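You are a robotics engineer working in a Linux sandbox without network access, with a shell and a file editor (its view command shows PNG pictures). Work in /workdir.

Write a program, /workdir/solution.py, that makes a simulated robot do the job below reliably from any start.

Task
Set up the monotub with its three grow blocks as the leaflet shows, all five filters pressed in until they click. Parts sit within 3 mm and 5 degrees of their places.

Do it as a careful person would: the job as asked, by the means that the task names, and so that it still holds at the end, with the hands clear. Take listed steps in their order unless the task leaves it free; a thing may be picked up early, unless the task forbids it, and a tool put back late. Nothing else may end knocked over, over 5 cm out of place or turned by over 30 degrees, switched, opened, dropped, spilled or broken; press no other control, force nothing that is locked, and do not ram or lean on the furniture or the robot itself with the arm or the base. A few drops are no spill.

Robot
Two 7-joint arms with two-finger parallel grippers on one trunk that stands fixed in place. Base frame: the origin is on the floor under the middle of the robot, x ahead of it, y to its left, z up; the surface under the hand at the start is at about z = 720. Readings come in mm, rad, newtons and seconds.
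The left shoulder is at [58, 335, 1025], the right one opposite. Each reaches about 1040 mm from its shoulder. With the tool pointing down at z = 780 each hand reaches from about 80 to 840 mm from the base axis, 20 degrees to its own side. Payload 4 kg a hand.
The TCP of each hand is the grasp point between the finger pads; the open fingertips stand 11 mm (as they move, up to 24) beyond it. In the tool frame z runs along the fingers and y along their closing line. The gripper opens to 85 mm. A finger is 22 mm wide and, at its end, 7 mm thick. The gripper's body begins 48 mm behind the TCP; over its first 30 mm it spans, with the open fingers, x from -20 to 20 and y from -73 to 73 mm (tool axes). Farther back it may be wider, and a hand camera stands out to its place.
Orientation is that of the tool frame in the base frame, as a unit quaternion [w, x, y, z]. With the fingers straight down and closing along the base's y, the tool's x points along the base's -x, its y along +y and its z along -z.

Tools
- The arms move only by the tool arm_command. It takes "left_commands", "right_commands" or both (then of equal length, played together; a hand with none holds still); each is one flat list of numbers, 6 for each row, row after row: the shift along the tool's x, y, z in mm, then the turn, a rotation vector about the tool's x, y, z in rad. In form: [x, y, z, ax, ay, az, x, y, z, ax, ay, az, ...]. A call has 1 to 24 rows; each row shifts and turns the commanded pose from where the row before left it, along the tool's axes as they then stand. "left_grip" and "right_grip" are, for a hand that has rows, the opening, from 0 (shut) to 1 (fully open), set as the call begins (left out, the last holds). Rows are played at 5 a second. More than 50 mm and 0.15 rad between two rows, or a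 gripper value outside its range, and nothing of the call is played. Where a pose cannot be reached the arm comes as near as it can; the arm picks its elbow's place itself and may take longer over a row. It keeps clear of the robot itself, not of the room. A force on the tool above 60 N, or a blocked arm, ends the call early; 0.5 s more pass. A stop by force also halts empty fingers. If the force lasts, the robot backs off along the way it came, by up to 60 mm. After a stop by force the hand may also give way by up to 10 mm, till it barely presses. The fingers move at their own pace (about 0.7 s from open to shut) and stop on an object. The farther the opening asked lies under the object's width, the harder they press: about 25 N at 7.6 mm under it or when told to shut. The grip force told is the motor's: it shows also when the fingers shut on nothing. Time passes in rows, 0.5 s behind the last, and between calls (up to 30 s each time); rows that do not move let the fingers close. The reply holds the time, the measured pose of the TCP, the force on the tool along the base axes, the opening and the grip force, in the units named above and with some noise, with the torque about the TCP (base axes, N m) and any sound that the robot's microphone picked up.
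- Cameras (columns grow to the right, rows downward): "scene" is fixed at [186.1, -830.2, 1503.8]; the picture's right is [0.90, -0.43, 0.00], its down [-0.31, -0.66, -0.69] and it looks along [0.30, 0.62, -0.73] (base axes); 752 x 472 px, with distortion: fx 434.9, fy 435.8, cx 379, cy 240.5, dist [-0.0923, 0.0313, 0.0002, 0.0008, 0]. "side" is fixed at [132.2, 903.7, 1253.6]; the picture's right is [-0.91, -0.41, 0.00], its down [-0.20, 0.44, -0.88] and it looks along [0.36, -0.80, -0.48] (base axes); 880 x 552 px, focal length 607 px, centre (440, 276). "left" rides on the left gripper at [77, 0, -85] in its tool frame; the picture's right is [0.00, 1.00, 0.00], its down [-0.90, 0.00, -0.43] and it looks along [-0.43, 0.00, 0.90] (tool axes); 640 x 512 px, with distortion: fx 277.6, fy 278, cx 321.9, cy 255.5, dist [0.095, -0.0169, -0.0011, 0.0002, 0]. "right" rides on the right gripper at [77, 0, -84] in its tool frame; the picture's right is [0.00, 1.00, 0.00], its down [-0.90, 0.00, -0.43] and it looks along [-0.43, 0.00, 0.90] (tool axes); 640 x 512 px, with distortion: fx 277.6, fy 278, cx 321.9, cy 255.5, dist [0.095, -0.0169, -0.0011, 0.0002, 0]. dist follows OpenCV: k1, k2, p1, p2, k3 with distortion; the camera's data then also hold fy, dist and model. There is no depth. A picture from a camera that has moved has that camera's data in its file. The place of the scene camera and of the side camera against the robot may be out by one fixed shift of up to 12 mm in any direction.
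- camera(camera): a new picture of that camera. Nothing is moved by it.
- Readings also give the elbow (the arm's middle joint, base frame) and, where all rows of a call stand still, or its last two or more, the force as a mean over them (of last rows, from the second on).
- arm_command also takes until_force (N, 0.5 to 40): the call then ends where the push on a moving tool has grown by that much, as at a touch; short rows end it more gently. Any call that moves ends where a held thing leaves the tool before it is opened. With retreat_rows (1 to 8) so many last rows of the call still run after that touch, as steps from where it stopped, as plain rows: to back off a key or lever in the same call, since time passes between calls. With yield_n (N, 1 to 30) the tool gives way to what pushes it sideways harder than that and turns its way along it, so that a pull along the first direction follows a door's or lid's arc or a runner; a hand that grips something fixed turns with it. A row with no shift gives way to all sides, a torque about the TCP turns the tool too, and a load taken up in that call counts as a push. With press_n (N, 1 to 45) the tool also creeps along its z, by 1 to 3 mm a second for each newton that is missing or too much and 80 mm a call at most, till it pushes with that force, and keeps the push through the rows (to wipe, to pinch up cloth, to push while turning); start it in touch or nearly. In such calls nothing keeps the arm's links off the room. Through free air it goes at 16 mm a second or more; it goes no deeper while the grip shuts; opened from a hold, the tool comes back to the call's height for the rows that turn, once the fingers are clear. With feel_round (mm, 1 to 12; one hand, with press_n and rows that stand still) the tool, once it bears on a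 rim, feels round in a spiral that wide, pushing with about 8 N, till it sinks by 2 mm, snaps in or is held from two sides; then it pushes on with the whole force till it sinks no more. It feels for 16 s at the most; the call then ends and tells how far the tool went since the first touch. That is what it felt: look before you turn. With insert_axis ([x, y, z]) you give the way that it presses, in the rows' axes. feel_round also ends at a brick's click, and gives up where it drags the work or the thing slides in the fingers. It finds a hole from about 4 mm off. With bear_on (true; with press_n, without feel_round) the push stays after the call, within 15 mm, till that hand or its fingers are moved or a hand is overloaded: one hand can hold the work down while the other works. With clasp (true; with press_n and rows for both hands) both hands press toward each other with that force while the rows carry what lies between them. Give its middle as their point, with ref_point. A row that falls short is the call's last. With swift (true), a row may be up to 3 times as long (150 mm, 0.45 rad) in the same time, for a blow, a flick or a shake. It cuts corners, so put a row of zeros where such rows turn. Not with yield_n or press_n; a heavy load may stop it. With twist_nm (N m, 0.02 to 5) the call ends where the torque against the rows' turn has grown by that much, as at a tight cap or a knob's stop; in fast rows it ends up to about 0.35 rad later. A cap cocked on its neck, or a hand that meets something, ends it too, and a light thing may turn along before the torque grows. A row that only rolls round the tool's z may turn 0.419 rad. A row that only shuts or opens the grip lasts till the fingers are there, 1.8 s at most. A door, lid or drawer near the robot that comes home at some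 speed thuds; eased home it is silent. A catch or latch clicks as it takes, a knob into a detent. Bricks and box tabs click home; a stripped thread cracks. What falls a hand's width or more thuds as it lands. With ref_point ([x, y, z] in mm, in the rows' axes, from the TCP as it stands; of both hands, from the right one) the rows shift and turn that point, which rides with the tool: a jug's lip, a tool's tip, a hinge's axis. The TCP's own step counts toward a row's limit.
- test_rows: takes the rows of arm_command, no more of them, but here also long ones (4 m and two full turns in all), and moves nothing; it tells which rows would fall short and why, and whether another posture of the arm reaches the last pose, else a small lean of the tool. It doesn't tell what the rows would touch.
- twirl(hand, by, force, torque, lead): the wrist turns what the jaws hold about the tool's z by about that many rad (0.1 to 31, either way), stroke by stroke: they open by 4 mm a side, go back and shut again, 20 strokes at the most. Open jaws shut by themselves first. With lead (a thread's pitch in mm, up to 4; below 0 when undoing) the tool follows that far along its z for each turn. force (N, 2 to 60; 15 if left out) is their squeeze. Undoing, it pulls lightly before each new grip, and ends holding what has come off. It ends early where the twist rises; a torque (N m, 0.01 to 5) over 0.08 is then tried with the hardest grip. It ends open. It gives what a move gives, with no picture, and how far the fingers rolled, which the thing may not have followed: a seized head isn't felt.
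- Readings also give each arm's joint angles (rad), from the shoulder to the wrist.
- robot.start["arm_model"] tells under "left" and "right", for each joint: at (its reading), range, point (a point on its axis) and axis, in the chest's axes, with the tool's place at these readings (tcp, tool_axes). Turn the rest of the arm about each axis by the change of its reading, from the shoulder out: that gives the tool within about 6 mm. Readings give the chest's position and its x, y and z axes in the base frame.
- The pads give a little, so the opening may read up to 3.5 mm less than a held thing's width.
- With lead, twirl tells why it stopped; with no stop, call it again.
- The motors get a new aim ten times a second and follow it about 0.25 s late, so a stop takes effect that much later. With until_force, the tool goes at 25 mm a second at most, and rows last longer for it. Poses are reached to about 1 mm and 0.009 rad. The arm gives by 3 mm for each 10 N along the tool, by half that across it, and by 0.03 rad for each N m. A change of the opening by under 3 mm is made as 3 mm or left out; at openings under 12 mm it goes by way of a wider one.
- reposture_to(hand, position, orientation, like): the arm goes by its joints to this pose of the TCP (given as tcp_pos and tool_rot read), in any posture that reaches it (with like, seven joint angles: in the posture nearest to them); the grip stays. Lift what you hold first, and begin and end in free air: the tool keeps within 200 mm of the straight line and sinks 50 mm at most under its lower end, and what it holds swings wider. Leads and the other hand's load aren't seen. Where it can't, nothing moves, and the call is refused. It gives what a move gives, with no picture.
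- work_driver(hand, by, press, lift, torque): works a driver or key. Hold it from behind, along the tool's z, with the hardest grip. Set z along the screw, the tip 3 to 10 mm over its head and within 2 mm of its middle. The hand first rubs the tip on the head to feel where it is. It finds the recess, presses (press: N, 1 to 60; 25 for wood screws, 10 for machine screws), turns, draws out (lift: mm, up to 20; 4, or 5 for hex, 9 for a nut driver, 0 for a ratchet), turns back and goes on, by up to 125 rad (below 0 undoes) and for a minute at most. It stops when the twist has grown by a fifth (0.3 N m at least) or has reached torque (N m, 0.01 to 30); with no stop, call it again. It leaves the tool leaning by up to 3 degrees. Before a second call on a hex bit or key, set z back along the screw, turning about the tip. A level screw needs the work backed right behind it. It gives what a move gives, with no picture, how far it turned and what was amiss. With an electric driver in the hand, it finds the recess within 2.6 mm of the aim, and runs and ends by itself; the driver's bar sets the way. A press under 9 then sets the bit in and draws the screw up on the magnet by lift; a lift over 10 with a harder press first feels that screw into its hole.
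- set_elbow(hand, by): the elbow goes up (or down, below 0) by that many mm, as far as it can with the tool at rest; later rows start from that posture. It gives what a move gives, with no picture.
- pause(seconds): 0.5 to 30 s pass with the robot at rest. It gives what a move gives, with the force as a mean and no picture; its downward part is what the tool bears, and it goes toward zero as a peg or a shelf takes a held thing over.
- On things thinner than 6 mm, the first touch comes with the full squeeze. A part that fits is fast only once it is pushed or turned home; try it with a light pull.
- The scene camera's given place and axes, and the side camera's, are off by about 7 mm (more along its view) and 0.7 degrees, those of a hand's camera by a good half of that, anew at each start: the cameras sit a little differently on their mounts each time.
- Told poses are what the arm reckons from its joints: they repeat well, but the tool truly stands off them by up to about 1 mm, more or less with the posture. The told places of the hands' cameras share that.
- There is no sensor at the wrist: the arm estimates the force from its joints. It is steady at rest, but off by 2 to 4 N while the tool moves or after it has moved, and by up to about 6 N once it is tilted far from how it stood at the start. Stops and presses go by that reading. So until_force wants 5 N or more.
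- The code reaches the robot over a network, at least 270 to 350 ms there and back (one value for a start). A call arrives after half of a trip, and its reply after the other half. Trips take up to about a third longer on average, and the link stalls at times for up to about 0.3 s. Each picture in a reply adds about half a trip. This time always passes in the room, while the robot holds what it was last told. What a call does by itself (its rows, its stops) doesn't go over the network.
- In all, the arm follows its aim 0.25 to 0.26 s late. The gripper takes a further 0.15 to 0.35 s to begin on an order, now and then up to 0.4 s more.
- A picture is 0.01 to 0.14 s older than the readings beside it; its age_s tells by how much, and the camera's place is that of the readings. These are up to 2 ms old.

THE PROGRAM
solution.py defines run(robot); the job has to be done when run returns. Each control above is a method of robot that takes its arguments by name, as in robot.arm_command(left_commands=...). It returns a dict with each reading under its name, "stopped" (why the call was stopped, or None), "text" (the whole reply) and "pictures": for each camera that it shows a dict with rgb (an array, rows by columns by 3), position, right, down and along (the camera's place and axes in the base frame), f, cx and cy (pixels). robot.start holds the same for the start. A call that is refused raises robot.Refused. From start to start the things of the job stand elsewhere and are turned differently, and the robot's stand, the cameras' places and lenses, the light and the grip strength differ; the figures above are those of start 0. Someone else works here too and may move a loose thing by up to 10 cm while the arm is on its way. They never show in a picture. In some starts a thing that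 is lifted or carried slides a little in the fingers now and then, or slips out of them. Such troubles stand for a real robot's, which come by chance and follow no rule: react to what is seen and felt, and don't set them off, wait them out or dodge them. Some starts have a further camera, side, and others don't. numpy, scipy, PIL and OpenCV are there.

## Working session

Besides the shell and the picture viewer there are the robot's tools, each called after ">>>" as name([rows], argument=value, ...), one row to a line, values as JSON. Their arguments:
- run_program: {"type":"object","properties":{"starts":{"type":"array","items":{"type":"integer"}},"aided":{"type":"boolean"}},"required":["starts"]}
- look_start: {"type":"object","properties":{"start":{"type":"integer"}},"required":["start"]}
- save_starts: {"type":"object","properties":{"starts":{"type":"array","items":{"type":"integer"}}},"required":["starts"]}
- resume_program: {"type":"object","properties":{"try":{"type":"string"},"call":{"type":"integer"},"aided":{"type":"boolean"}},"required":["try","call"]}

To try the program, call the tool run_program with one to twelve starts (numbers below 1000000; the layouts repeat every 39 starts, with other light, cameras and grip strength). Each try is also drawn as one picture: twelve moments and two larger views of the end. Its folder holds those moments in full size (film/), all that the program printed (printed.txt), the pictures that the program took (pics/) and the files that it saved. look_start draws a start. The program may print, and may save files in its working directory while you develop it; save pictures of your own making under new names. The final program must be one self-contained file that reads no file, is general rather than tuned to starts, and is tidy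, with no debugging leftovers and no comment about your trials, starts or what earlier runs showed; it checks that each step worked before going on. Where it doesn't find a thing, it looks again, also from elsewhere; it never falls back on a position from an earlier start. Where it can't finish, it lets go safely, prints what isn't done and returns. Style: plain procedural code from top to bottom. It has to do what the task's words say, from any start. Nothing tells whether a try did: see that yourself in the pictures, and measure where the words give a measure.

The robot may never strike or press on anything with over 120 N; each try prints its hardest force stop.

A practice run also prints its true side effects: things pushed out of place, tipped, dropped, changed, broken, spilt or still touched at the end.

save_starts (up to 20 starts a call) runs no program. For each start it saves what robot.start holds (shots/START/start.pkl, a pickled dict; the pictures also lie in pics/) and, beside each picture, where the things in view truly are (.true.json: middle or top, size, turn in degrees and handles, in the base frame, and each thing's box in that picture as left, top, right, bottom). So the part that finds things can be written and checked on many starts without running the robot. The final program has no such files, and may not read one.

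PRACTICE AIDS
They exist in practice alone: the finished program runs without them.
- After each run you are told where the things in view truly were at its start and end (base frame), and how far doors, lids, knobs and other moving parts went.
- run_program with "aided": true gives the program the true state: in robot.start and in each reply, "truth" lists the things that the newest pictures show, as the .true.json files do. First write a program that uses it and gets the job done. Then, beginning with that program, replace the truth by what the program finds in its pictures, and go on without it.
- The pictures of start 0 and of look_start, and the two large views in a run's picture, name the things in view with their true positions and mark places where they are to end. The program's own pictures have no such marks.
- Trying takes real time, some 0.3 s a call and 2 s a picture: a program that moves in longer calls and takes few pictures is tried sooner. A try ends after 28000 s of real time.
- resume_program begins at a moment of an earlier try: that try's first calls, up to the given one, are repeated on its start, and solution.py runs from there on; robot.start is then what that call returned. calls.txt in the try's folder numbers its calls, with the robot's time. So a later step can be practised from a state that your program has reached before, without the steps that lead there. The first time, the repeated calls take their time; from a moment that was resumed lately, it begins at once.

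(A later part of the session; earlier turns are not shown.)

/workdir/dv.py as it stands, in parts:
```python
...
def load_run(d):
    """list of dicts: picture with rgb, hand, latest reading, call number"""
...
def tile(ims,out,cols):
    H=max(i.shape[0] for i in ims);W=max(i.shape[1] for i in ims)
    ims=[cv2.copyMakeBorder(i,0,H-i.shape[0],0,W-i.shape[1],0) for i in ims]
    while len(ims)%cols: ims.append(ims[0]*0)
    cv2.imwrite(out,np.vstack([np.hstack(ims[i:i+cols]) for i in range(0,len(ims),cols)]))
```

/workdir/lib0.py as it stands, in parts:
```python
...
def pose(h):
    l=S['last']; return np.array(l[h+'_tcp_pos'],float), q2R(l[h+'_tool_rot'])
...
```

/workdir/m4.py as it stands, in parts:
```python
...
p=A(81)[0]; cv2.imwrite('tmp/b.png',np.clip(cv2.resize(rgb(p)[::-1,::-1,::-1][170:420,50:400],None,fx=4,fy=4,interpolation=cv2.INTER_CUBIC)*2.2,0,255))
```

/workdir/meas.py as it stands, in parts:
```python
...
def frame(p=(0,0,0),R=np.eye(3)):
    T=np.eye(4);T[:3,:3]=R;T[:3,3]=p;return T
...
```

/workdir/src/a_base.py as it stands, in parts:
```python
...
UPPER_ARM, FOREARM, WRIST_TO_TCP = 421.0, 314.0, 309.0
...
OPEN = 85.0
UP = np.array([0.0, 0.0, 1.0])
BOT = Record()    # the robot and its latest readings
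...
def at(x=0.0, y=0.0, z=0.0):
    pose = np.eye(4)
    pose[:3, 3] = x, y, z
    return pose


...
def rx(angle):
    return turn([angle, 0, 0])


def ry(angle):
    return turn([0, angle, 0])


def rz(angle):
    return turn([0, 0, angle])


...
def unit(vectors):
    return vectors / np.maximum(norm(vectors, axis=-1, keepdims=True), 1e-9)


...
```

View /workdir/tmp/a.png

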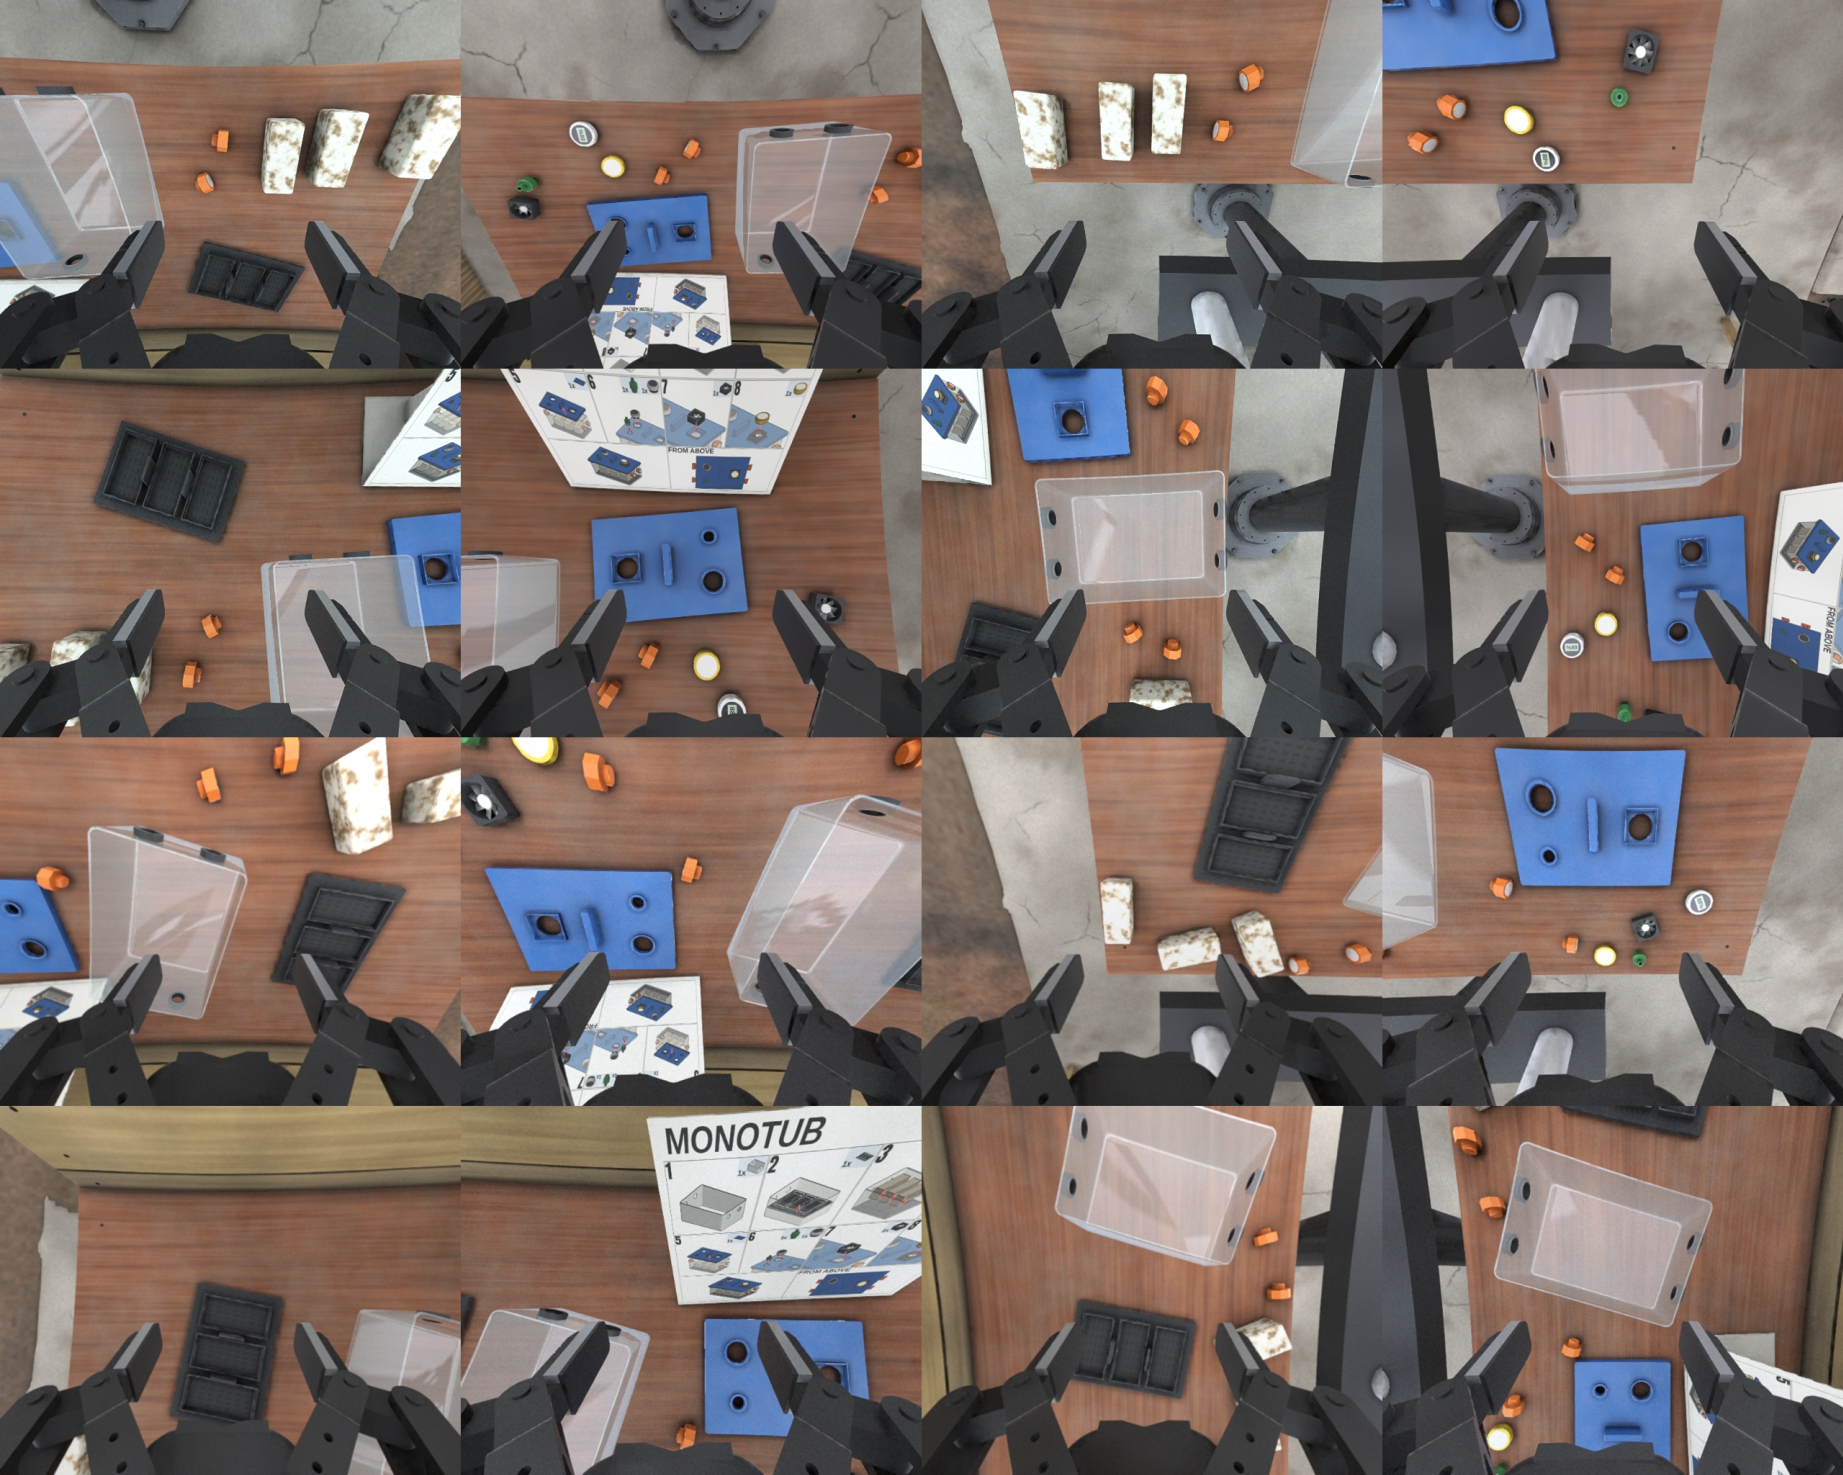

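```bash
cd /workdir && python3 m4.py; python3 m3.py; python3 m1.py | head -3; python3 - <<'EOF'
import cv2,numpy as np,glob
from dv import *
P=[p for d in ('runs/006_start0','runs/007_start0') for p in load_run(d)[0] if p['hand']=='left']
print([(p['file'][5:8]+p['file'][-13:-9],p['reading']['left_tcp_pos']) for p in P])
tile([cv2.resize(cv2.imread(p['file']),None,fx=.72,fy=.72,interpolation=cv2.INTER_AREA) for p in P[1:]][:20],'tmp/a.png',4)
EOF
```

```text
rs=17.94(0.14) z1=12.29(0.08) r=25.22(0.03) z2=22.82(0.08) rt=18.88(0.15) rd=19.85(0.02) zd=25.49(0.04) | med res 0.261
   at [ 315.87 -376.5   720.  ] [0.84 0.   0.  ]
rs=20.30(0.08) z1=4.83(0.07) r=24.89(0.04) z2=17.07(0.23) rt=24.34(0.09) rd=19.92(0.02) zd=19.07(0.04) | med res 0.163
   at [ 405.5  -495.01  720.  ] [-0.18  0.    0.  ]
rs=10.23(0.10) z1=13.38(0.11) r=14.81(0.04) z2=28.88(0.10) rt=3.95(0.03) h=43.92(0.04) rd=3.95(0.03) | med res 0.533
   at [ 386.09 -584.96  720.  ] [0.09 0.   0.  ]
a=24.99(0.03) h=24.01(0.04) ri=21.83(0.03) rh=8.46(0.06) zh=15.65(0.11) | med res 0.307
   at [ 421.86 -380.86  720.  ] [76.84  0.    0.  ]
a=18.51(0.02) z1=-3.85(0.03) z2=14.11(0.08) ch=0.64(0.07) z0=-15.01(0.04) rs=11.09(0.03) cs=1.80(0.08) rd=14.52(0.03) | med res 0.305
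   at [ 425.29 -233.4   738.5 ] [-31.75  90.   -90.  ]
   at [ 408.   -293.38  738.5 ] [-29.98  90.   -90.  ]
   at [409.63 236.95 738.5 ] [-176.24   90.    -90.  ]
hx=27.54(0.04) hy=65.04(0.07) h=59.05(0.17) r=4.05(0.20) | med res 0.205
   at [448.01 364.04 720.  ] [-91.11   0.     0.  ]
   at [572.89 477.36 720.  ] [-54.72   0.     0.  ]
{'right': array([ 0.003, -3.401,  7.933, -0.367, -0.264,  0.281]), 'left': array([-0.468,  4.41 ,  6.25 , -0.523, -0.155, -0.807])}
hx=136.33(0.09) hy=91.36(0.08) zt=6.77(0.11) z0=-7.02(0.29) pitch=82.53(0.04) px=34.22(0.04) py=72.49(0.05) pz=18.57(0.10) pw=3.11(0.07) fx=41.50(0.06) ft=3.05(0.12) fy=25.19(0.18) fz=38.08(0.33) | med res 0.379
   at [755.88 162.54 720.  ] [58.05  0.    0.  ]
{'right': array([ 0.003, -3.401,  7.933, -0.367, -0.264,  0.281]), 'left': array([-0.1  ,  4.441,  6.233, -0.488, -0.339, -0.51 ])}
hx=144.35(0.03) hy=99.49(0.04) h=129.47(0.04) gy=44.98(0.02) gz=91.60(0.03) ro=18.82(0.02) x1=154.12(0.03) x0=145.56(0.03) ri=12.34(0.04) rb=11.22(0.04) xb=143.04(0.05) | med res 0.323
   at [390.91  12.87 720.  ] [-92.   0.   0.]
   at [449.67   0.36 720.  ] [-89.89   0.     0.  ]
   at [450.12  -3.28 720.  ] [-89.78   0.     0.  ]
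db=0.02(0.05) zt=14.13(0.04) zb=9.88(0.06) zc=18.79(0.04) gx=-88.01(0.04) gy=42.03(0.04) gi=20.92(0.04) gb=20.42(0.04) go=25.04(0.02) nx=-87.95(0.03) ny=-50.01(0.04) ni=11.32(0.04) nb=10.97(0.03) no=16.02(0.02) fx=85.01(0.04) fy=-0.03(0.04) fo=28.61(0.05) fi=26.58(0.07) fz=21.84(0.11) fh=21.78(0.03) hx=7.14(0.05) hy=40.09(0.10) hz=38.05(0.12) | med res 0.156
   at [ 629.43 -334.55  720.  ] [-93.52   0.     0.  ]
{'right': array([ 0.019, -3.43 ,  7.93 , -0.377, -0.27 ,  0.28 ]), 'left': array([-0.25,  4.42,  6.24, -0.51, -0.26, -0.6 ])}
[('006/000', [479.4, 256.6, 1063.4]), ('006/008', [729.8, 129.7, 896.9]), ('006/014', [444.7, -41.7, 910.0]), ('006/017', [444.3, -41.6, 789.9]), ('006/022', [444.7, -40.6, 903.2]), ('006/032', [446.9, 68.5, 923.6]), ('006/035', [446.7, 82.6, 801.3]), ('006/039', [446.0, 73.5, 931.3]), ('006/049', [447.6, -59.9, 927.5]), ('006/052', [447.9, -75.2, 791.7]), ('006/056', [447.0, -64.1, 921.2]), ('006/066', [446.2, 0.4, 923.2]), ('006/069', [447.5, -0.1, 788.6]), ('006/073', [446.4, 0.6, 918.5]), ('007/076', [446.4, 0.5, 918.7]), ('007/082', [410.1, 245.9, 896.5]), ('007/085', [494.8, 186.4, 820.3]), ('007/098', [495.2, 173.3, 819.9]), ('007/109', [495.2, 184.1, 819.8]), ('007/128', [496.3, 168.3, 819.8]), ('007/133', [495.1, 163.4, 890.0])][ WARN:0@3.685] global loadsave.cpp:1063 imwrite_ Unsupported depth image for selected encoder is fallbacked to CV_8U.
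```

View /workdir/tmp/a.png

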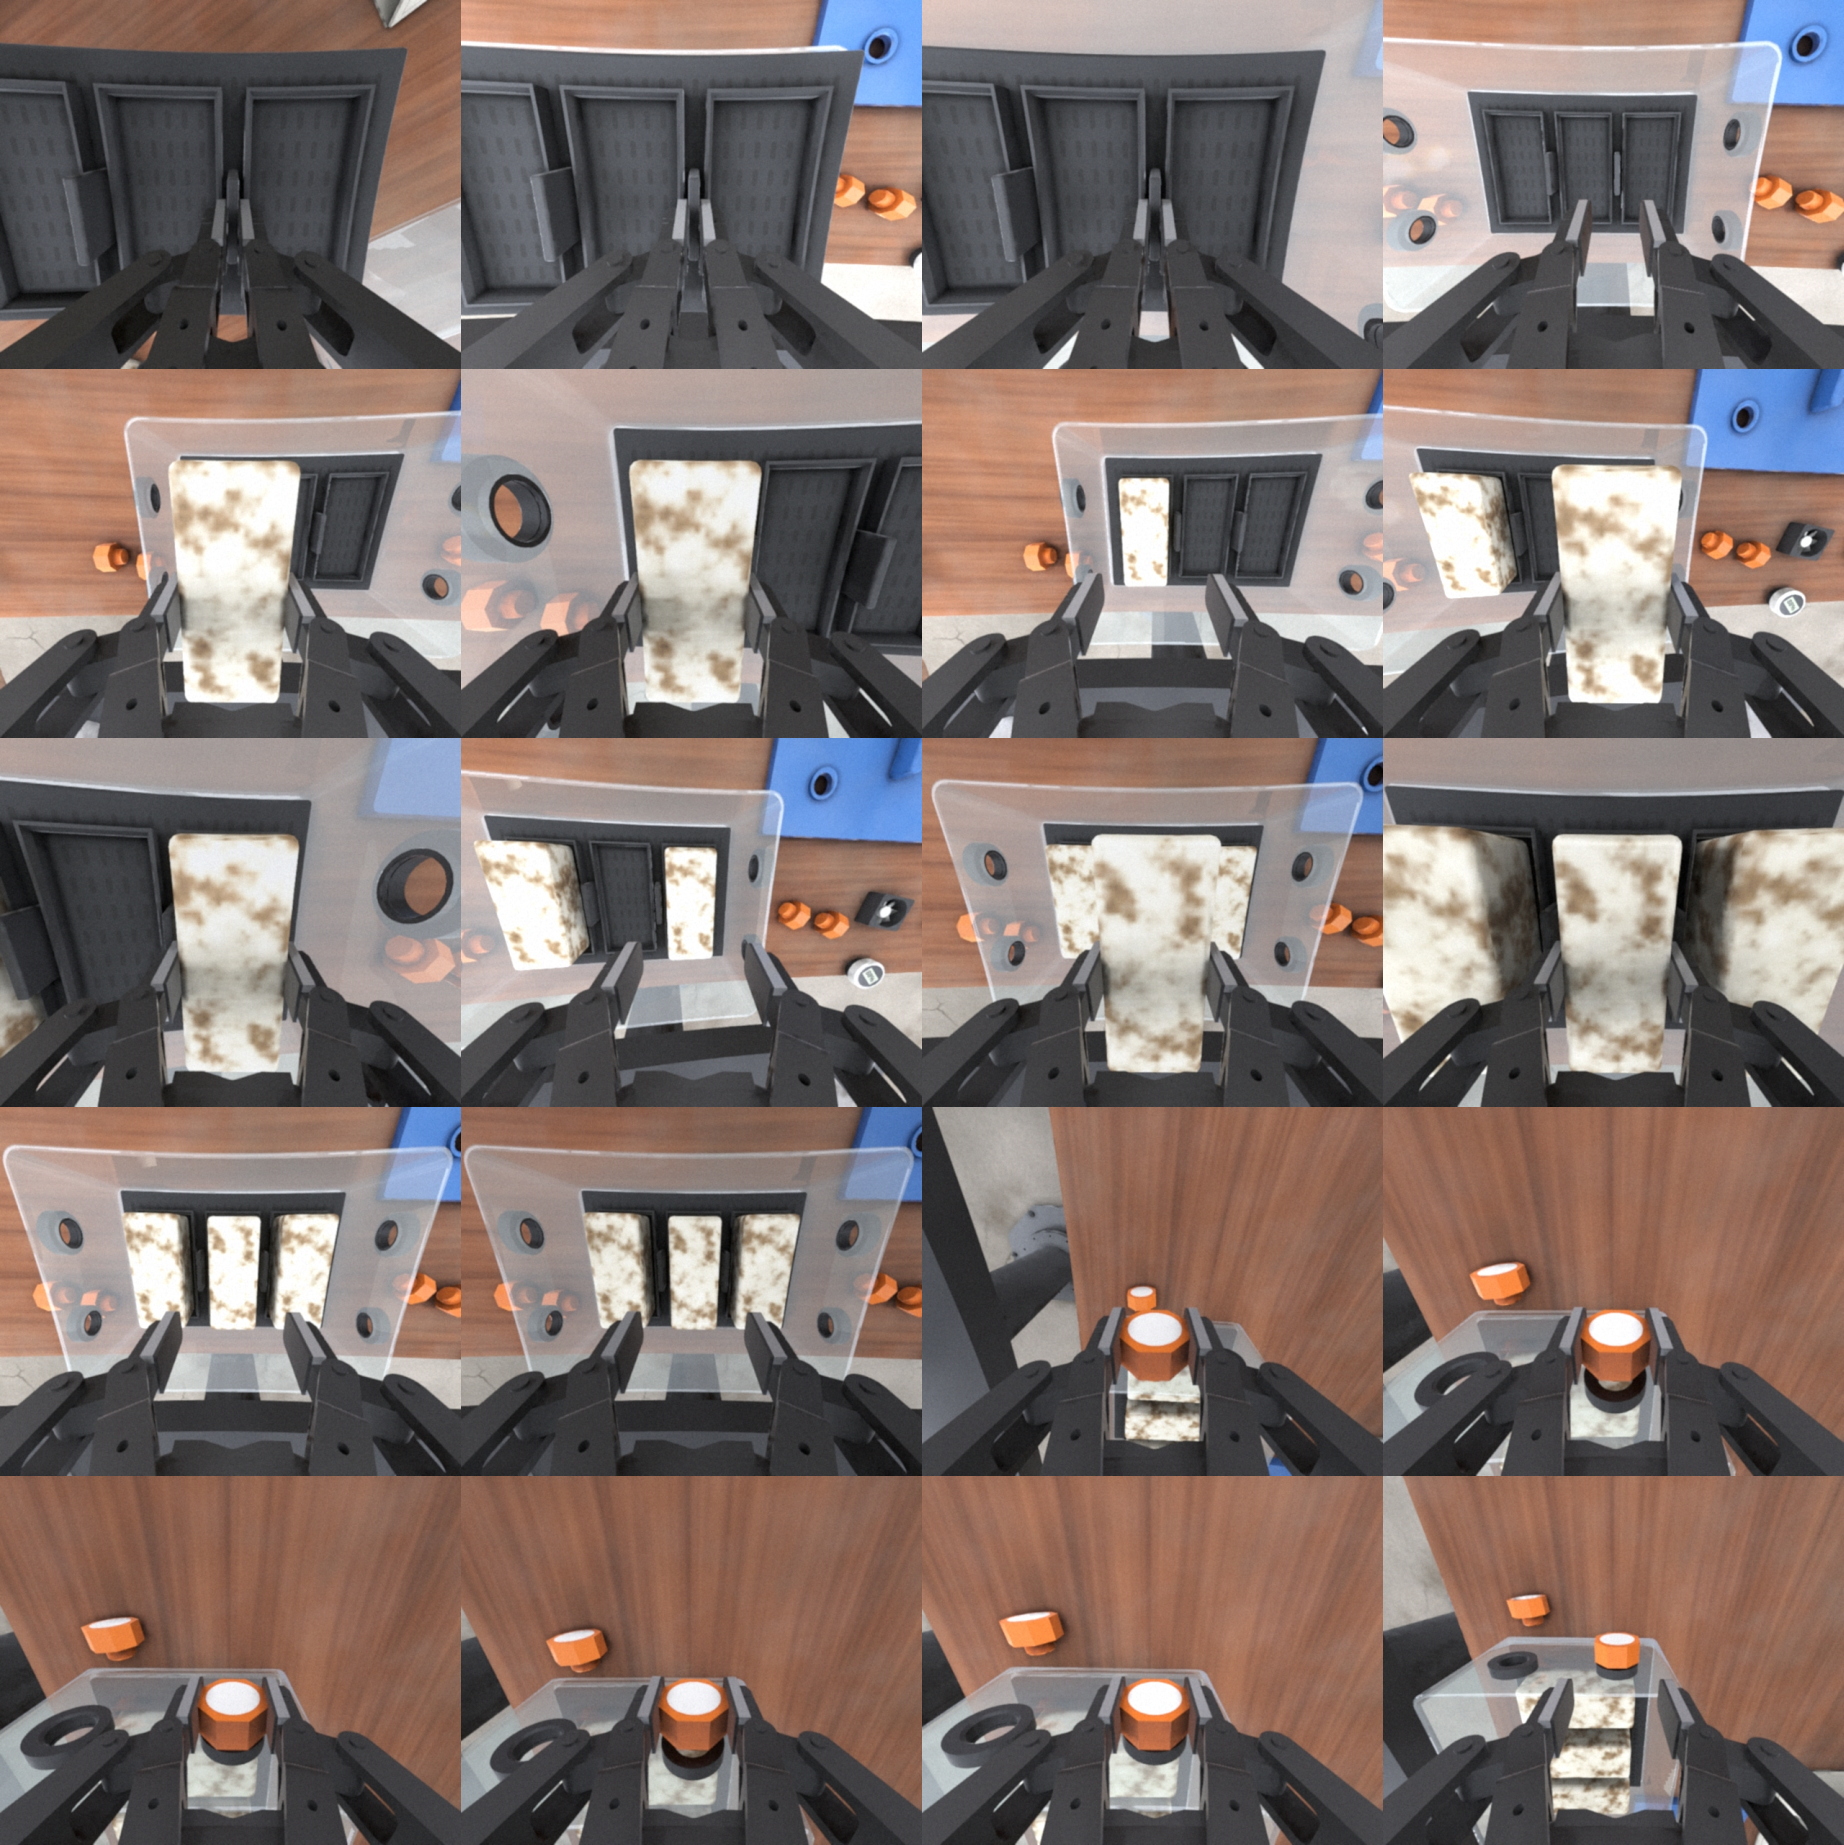

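```bash
cd /workdir && cat > src/b_shapes.py <<'EOF'
# ---------------------------------------------------------------- shapes
# An outline is a set of points with their outward normals. An edge is a set of samples, each a
# point, a tangent and the normals of the two faces that meet there; it shows in a picture where
# just one of the two faces the camera. A solid is convex and given by its bounding planes.

TOP, UNDER, OUTER, INNER, NONE = (0, 1), (0, -1), (1, 0), (-1, 0), (0, 0)    # (outward, up)


def spokes(count, phase=0.0):
    angle = (np.arange(count) + phase) * 2 * np.pi / count
    return np.c_[np.cos(angle), np.sin(angle)]


def spread(half, spacing):
    count = max(int(2 * half / spacing), 1)
    return ((np.arange(count) + 0.5) / count * 2 - 1) * half


def circle(count=40):
    return np.zeros((count, 2)), spokes(count)


def sides(normals, distances, halves, spacing):
    pairs = [(normal * distance + normal[::-1] * [-along, along], normal)
             for normal, distance, half in zip(normals, distances, halves) for along in spread(half, spacing)]
    return np.array(pairs).swapaxes(0, 1)


def rectangle(x, y, corner, spacing):
    return sides(spokes(4), [x, y] * 2, [y - corner, x - corner] * 2, spacing)


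def loop(outline, grow, z, face, other=NONE):
    """The edge that runs along an outline, grown outward, at height z."""
    points, normals = outline
    outward = np.c_[normals, np.zeros(len(points))]
    return np.stack([np.c_[points + grow * normals, np.full(len(points), z)], np.cross(UP, outward),
                     outward * face[0] + UP * face[1], outward * other[0] + UP * other[1]], axis=1)


def flanks(radius, low, high, count=40, corner=(0, 0)):
    """The upright edges of a cylinder, a regular prism or a box with round corners."""
    samples = []
    for before, between, after in zip(spokes(count), spokes(count, 0.5), spokes(count, 1)):
        for z in spread((high - low) / 2, 3 + (high - low) / 12) + (high + low) / 2:
            samples.append([[*(np.sign(between) * corner + radius * between), z], UP, [*before, 0], [*after, 0]])
    return np.array(samples, float)


def profile(outline, corners):
    """The outer edges of a body whose section runs through corners (outward, up), bottom first."""
    way = unit(np.diff(np.array(corners, float), axis=0))
    faces = way[:, ::-1] * [1, -1]
    return [loop(outline, *corners[k], faces[k - 1], faces[k]) for k in range(1, len(way))
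            if faces[k - 1] @ way[k] < 0]


def moved_edges(pose, edges):
    edges = edges @ pose[:3, :3].T
    edges[:, 0] += pose[:3, 3]
    return edges


def moved_solids(pose, solids):
    return np.asarray(solids) @ inv(pose)


def prism(corners, low, high):
    """An upright solid on a convex polygon whose corners run anticlockwise."""
    corners = np.array(corners, float)
    normals = unit(np.roll(corners, -1, axis=0) - corners)[:, ::-1] * [1, -1]
    walls = np.c_[normals, np.zeros(len(corners)), -(normals * corners).sum(axis=1)]
    return np.resize(np.r_[walls, [[0, 0, 1, -high], [0, 0, -1, low]]], (14, 4))


def box(x, y, low, high, middle=(0, 0)):
    return prism(np.array([(x, y), (-x, y), (-x, -y), (x, -y)]) + middle, low, high)


def drum(radius, low, high, middle=(0, 0), count=12):
    return prism(spokes(count, 0.5) * radius / np.cos(np.pi / count) + middle, low, high)


def distances(points, solids):
    """How far each point lies outside the nearest of the solids; below 0 inside one."""
    return (solids[..., :3] @ points.T + solids[..., 3:]).max(axis=1).min(axis=0, initial=1e3)


def screened(points, eye, solids):
    """Which points the solids hide from the eye."""
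    at_point = solids[..., :3] @ points.T + solids[..., 3:] + 1.3
    change = (solids[..., :3] @ eye + solids[..., 3] + 1.3)[..., None] - at_point
    share = -at_point / np.where(change == 0, 1e-9, change)
    enters = np.where(change < 0, share, 0).max(axis=1, initial=0)
    leaves = np.where(change >= 0, share, 1).min(axis=1, initial=1)
    return (enters < leaves).any(axis=0)


# ---------------------------------------------------------------- the gripper

def fingertip(opening):
    """How far the fingertips stand beyond the TCP."""
    return 11 + 0.93 * (np.sqrt(57.15 ** 2 - (37.6 - (OPEN - opening) / 2) ** 2) - 43.04)


def gripper_solids(opening):
    """Fingers, links, palm and body in the tool frame; the camera's housing comes last."""
    y, tip, knuckle = opening / 2, fingertip(opening), -84 + 0.28 * (OPEN - opening)
    finger = [(y, tip), (y, tip - 40), (y + 13, tip - 40), (y + 13, tip - 8), (y + 7, tip)]
    links = [(y, tip - 37), (min(y, 6), -80), (69, -95), (69 + y / 10, knuckle), (y + 32, tip - 45), (y + 14, tip - 37)]
    inner = [(y, tip - 40), (min(y, 6), -80), (22, -90), (y + 13, tip - 47)]
    half = moved_solids(rz(90) @ rx(90), [prism(finger, -11, 11), prism(links, -14, 14), prism(inner, -20, 20)])
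    return np.r_[half, moved_solids(rz(180), half),
                 [box(26, 42, -100, -64), drum(44, -WRIST_TO_TCP, -95), box(48, 30, -125, -72, (50, 0))]]


def gripper_skin(opening):
    """Points all over the surface of the gripper, in the tool frame."""
    if round(opening) not in BOT.skins:
        solids = gripper_solids(round(opening))
        points = np.mgrid[-48:104:5, -80:81:5, -175:30:5].reshape(3, -1).T.astype(float)
        points = points[np.abs(distances(points, solids) - 1.5) < 3.5]
        for _ in range(3):
            depths = solids[..., :3] @ points.T + solids[..., 3:]
            nearest = depths.max(axis=1).argmin(axis=0)
            depths = depths[nearest, :, np.arange(len(points))]
            points -= solids[nearest, depths.argmax(axis=1), :3] * depths.max(axis=1)[:, None]
        BOT.skins[round(opening)] = points
    return BOT.skins[round(opening)]


# The bright strips on the sides of the two open finger pads, in the tool frame.
PAD_STRIPS = np.concatenate([moved_edges(at(11, y, -9) @ ry(90), loop(rectangle(17.24, 2.55, 1, 1.5), 0, 0, TOP))
                             for y in (-46.66, 46.66)])


# ---------------------------------------------------------------- the parts
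# Besides its edges and solids a kind of part has patches: the colour, the heights and the plan of
# what a picture shows of it. Its period is the least turn after which it looks the same.

VENTS = [at(0, y, 92) @ rz(yaw) @ at(158, 0, -18.5) for yaw in (0, 180) for y in (-45, 45)]
POCKETS = [at(x, 0, 12) for x in (-82.5, 82.5, 0)]
GAUGE_HOLE, NOZZLE_HOLE, FAN_HOLE = (-88, 42), (-88, -50), (85, 0)


def slab(x, y, middle=(0, 0)):
    return lambda points: (np.abs(points - middle) - (x, y)).max(axis=-1)


def disc(radius, middle=(0, 0)):
    return lambda points: norm(points - middle, axis=-1) - radius


def band(plan, half):
    return lambda points: np.abs(plan(points)) - half


def union(*plans):
    return lambda points: np.min([plan(points) for plan in plans], axis=0)


def kind_of(name, period, edges, solids, patches):
    GROUPS[name] = [len(e) for e in edges]  #D
    edges = np.concatenate(edges)
    return Record(name=name, period=period, edges=edges, solids=np.array(solids), patches=patches,
                  radius=norm(edges[:, 0, :2], axis=1).max(), height=edges[:, 0, 2].max())


def tub_kind():
    rim = rectangle(145, 100, 12, 8)
    edges = [loop(rim, -0.4, 129.6, TOP), loop(rim, -2.8, 129.6, TOP)]
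    solids = [box(145, 100, 0, 4)]
    for side in (-1, 1):
        solids += [box(1.5, 100, 0, 130, (143.5 * side, 0)), box(145, 1.5, 0, 130, (0, 98.5 * side))]
    for vent in VENTS:
        axis = vent @ at(-158, 0, 18.5) @ ry(90)
        grommet = [loop(circle(), 18.8, 154.1, TOP, OUTER), loop(circle(), 18.8, 145.5, UNDER, OUTER),
                   flanks(18.8, 147, 153), loop(circle(), 12.3, 154.1, TOP, INNER),
                   loop(circle(), 11.2, 143, UNDER, INNER)]
        edges += [moved_edges(axis, edge) for edge in grommet]
        solids.append(moved_solids(axis, drum(19, 145, 154)))
    grommets = union(*[slab(6, 14, (x, y)) for x in (-148, 148) for y in (-45, 45)])
    return kind_of('tub', 180, edges, solids, [('line', [130], band(slab(144, 99), 3.5)), ('dark', [92], grommets),
                                               ('grey', [6, 124], slab(145, 100))])


def grid_kind():
    edges = [loop(rectangle(136.3, 91.3, 3, 8), 0, 7, TOP)]
    for pocket in POCKETS:
        edges += [moved_edges(pocket, loop(rectangle(34.2, 72.5, 6, 14), grow, 6.6, TOP, face))
                  for grow, face in ((0, OUTER), (-3.1, INNER))]
    return kind_of('drain grid', 180, edges,
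                   [box(138, 93, 0, 7)] + [box(3, 25, 7, 40, (x, 0)) for x in (-41.4, 41.4)],
                   [('dark', [7], slab(137, 92))])


def block_kind():
    arc = [(4 * x, 4 * z) for x, z in spokes(20, 0.5)[:5]]
    corners = [(-9, 0)] + [(x, 4 - z) for x, z in arc[::-1]] + [(x, 55.5 + z) for x, z in arc] + [(-9, 59.5)]
    edges = profile(rectangle(23.5, 61, 1, 6), corners) + [flanks(4, 7, 53, 20, (23.5, 61))]
    return kind_of('grow block', 180, edges, [box(27.5, 65, 0, 59.5)], [('cream', [8, 52], slab(27.5, 65))])


def lid_kind():
    edges = profile(rectangle(151, 106, 6, 9), [(-9, 0), (0, 0), (0, 14.1), (-9, 14.1)])
    for hole, outer, inner, bore in ((GAUGE_HOLE, 25, 20.9, 20.4), (NOZZLE_HOLE, 16, 11.3, 11)):
        collar = [loop(circle(), outer, 18.8, TOP), loop(circle(), inner, 18.8, TOP, INNER),
                  loop(circle(), bore, 9.9, UNDER, INNER)]
        edges += [moved_edges(at(*hole), edge) for edge in collar]
    fence = [loop(rectangle(28.6, 28.6, 3, 6), grow, 21.8, TOP, face) for grow, face in ((0, OUTER), (-2, INNER))]
    fence += [loop(circle(), 21.8, 14.1, TOP, INNER), loop(circle(), 21.8, 9.9, UNDER, INNER)]
    edges += [moved_edges(at(*FAN_HOLE), edge) for edge in fence]
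    edges.append(loop(rectangle(7.1, 40, 3, 7), 0, 38.5, TOP, OUTER))
    solids = [box(151, 106, 0, 10), box(7, 40, 10, 40)]
    solids += [moved_solids(at(*FAN_HOLE) @ rz(yaw), box(1, 28.6, 10, 22, (27.6, 0))) for yaw in (0, 90, 180, 270)]
    return kind_of('lid', 360, edges, solids, [('blue', [14], slab(151, 106))])


def vent_kind():
    head = sides(spokes(8), [18.5] * 8, [6.7] * 8, 3.3)
    edges = profile(head, [(-9, -3.85), (0, -3.85), (0, 14.3), (-9, 14.3)]) + [flanks(20, -3, 13, 8)]
    edges += profile(circle(32), [(0, -15), (9.3, -15), (11.1, -13.2), (11.1, 0)])
    edges += [flanks(11.1, -13, -5), loop(circle(32), 14.5, 14.5, TOP)]
    axis = at(z=18.5) @ ry(90)
    return kind_of('vent filter', 360, [moved_edges(axis, edge) for edge in edges],
                   moved_solids(axis, [drum(18.5, -3.85, 14.3, count=8), drum(10.8, -14.5, 0)]),
                   [('orange', [13, 24], union(slab(9, 18.5, (5.2, 0)), slab(9, 10, (-6, 0))))])


def nozzle_kind():
    edges = profile(circle(32), [(0, 0), (8.8, 0), (10.3, 1.5), (10.3, 13.4), (14.8, 13.4), (14.8, 28.9), (12.8, 30.9),
                                 (6, 30.9), (6, 44), (0, 44)])
    edges += [flanks(10.3, 3, 12), flanks(14.8, 14, 28), flanks(6, 32, 43), loop(circle(20), 4, 44, TOP)]
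    return kind_of('mist nozzle', 0, edges, [drum(10.3, 1, 14), drum(14.8, 13.4, 29), drum(6, 29, 44)],
                   [('green', [15, 27], disc(15))])


def gauge_kind():
    edges = profile(circle(), [(0, 0), (18, 0), (19.5, 1.5), (19.5, 12.3), (25, 12.3), (25, 24), (23, 26), (0, 26)])
    edges += [flanks(19.5, 3, 11), flanks(25, 13, 23), loop(circle(), 19.9, 25.6, TOP)]
    return kind_of('humidity gauge', 0, edges, [drum(19.5, 1, 13), drum(25, 12.3, 25)],
                   [('white', [25], band(disc(22.5), 3)), ('grey', [14, 24], disc(25))])


def fan_kind():
    edges = profile(rectangle(25, 25, 4, 4), [(-9, 0), (0, 0), (0, 24), (-9, 24)])
    edges += [flanks(3, 2, 22, 20, (22, 22)), loop(circle(), 21.8, 24, TOP), loop(circle(24), 8.5, 15.7, TOP, OUTER)]
    return kind_of('fan', 90, edges, [box(25, 25, 0, 12)],
                   [('dark', [4, 22], slab(25, 25)), ('white', [16], disc(8.5))])


def cap_kind():
    edges = profile(circle(), [(0, 0), (19.3, 0), (20.3, 1), (20.3, 5), (24.9, 5), (24.9, 17), (24, 18), (0, 18)])
    edges += [flanks(24.9, 6, 16), loop(circle(), 19.9, 18.8, TOP)]
    return kind_of('fan filter', 0, edges, [drum(20.3, 0, 6), drum(24.9, 5, 17.5)],
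                   [('yellow', [17], band(disc(22.5), 3)), ('white', [18], disc(20))])


GROUPS = {}  #D
TUB, GRID, BLOCK, LID, VENT = tub_kind(), grid_kind(), block_kind(), lid_kind(), vent_kind()
NOZZLE, GAUGE, FAN, CAP = nozzle_kind(), gauge_kind(), fan_kind(), cap_kind()
PARTS = [TUB, LID, GRID] + [BLOCK] * 3 + [VENT] * 4 + [NOZZLE, GAUGE, FAN, CAP]


EOF
cat > tmp/col.py <<'EOF'
import sys; sys.path.insert(0,'/workdir')
from dv import *
import json
# colour statistics from the saved starts
for s in range(0,39,3):
  for h in ('left','right'):
    im=cv2.imread(f'shots/{s}/pics/000_{h}.png')[:,:,::-1]; T=json.load(open(f'shots/{s}/pics/000_{h}.true.json'))['things']
    f=cv2.GaussianBlur(im.astype(np.float32),(0,0),1)+2
    rb=np.log(f[...,0]/f[...,2]); gb=np.log(f[...,1]/f[...,2]); v=f.max(2)
    m=(rb>0.4)&(rb<1.0)&(gb/np.maximum(rb,.01)<0.5)
    o=f'{s} {h[0]} wood rb {np.percentile(rb[m],[5,50,95,99.5]).round(2)} gb {np.median(gb[m]):.2f} v {np.percentile(v[m],[1,50]).round()} fing {f[480:500,20:60].reshape(-1,3).mean(0).round()}'
    for t in T:
        if 'box' in t and t['name']=='vent filter':
            a,b,c,d=t['box']; 
            if a>5 and b>5 and c<635 and d<300:
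                k=rb[b-5:d+5,a-5:c+5]; k=k[k>1.0]
                if len(k)>20: o+=f' | {np.percentile(k,[25,50,90]).round(2)}'; break
    print(o)
EOF
python3 tmp/col.py
```

```text
0 l wood rb [0.43 0.53 0.62 0.67] gb 0.19 v [ 79. 144.] fing [48. 48. 50.] | [1.06 1.12 1.37]
0 r wood rb [0.43 0.53 0.62 0.75] gb 0.20 v [ 89. 146.] fing [45. 45. 46.] | [1.06 1.19 1.36]
3 l wood rb [0.4  0.43 0.49 0.82] gb 0.17 v [100. 139.] fing [41. 46. 50.] | [1.02 1.04 1.1 ]
3 r wood rb [0.46 0.56 0.66 0.85] gb 0.21 v [ 76. 130.] fing [43. 42. 42.] | [1.18 1.46 1.87]
6 l wood rb [0.42 0.64 0.73 0.79] gb 0.24 v [ 66. 136.] fing [40. 38. 38.] | [1.12 1.21 1.31]
6 r wood rb [0.48 0.58 0.67 0.9 ] gb 0.23 v [ 73. 125.] fing [35. 35. 35.] | [1.17 1.27 1.53]
9 l wood rb [0.44 0.62 0.71 0.75] gb 0.23 v [ 90. 167.] fing [47. 45. 44.] | [1.04 1.1  1.27]
9 r wood rb [0.47 0.57 0.67 0.76] gb 0.21 v [ 88. 149.] fing [41. 40. 40.] | [1.05 1.1  1.37]
12 l wood rb [0.46 0.58 0.66 0.71] gb 0.23 v [ 69. 145.] fing [41. 41. 41.] | [1.11 1.18 1.25]
12 r wood rb [0.49 0.6  0.69 0.75] gb 0.24 v [ 81. 140.] fing [51. 50. 48.] | [1.13 1.23 1.38]
15 l wood rb [0.42 0.52 0.61 0.71] gb 0.20 v [ 60. 114.] fing [23. 24. 25.] | [1.11 1.17 1.39]
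15 r wood rb [0.43 0.52 0.62 0.66] gb 0.19 v [ 83. 133.] fing [42. 43. 44.] | [1.11 1.2  1.45]
18 l wood rb [0.48 0.59 0.67 0.81] gb 0.25 v [ 77. 146.] fing [37. 37. 36.] | [1.11 1.19 1.44]
18 r wood rb [0.47 0.57 0.67 0.72] gb 0.25 v [ 73. 125.] fing [34. 35. 34.] | [1.13 1.24 1.47]
21 l wood rb [0.43 0.54 0.62 0.7 ] gb 0.20 v [ 75. 142.] fing [34. 35. 36.] | [1.04 1.11 1.2 ]
21 r wood rb [0.46 0.57 0.66 0.74] gb 0.23 v [ 76. 140.] fing [42. 42. 42.] | [1.1  1.15 1.36]
24 l wood rb [0.45 0.56 0.64 0.76] gb 0.23 v [ 84. 150.] fing [41. 41. 41.] | [1.07 1.11 1.36]
24 r wood rb [0.47 0.58 0.68 0.83] gb 0.22 v [ 91. 160.] fing [47. 46. 46.] | [1.17 1.42 1.77]
27 l wood rb [0.41 0.47 0.54 0.85] gb 0.14 v [ 84. 142.] fing [32. 33. 36.] | [1.05 1.09 1.15]
27 r wood rb [0.41 0.48 0.57 0.71] gb 0.15 v [ 82. 127.] fing [46. 47. 50.] | [1.1  1.14 1.31]
30 l wood rb [0.41 0.5  0.58 0.74] gb 0.19 v [ 67. 135.] fing [40. 42. 44.] | [1.09 1.14 1.32]
30 r wood rb [0.45 0.55 0.64 0.86] gb 0.22 v [ 81. 138.] fing [29. 29. 29.] | [1.11 1.18 1.29]
33 l wood rb [0.46 0.61 0.69 0.75] gb 0.25 v [ 75. 153.] fing [52. 50. 49.] | [1.11 1.18 1.36]
33 r wood rb [0.44 0.53 0.62 0.72] gb 0.23 v [ 74. 124.] fing [39. 41. 41.] | [1.07 1.19 1.63]
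36 l wood rb [0.53 0.65 0.73 0.76] gb 0.28 v [ 64. 116.] fing [29. 28. 27.] | [1.15 1.23 1.41]
36 r wood rb [0.46 0.55 0.65 0.75] gb 0.24 v [ 73. 115.] fing [25. 26. 25.] | [1.13 1.2  1.4 ]
```

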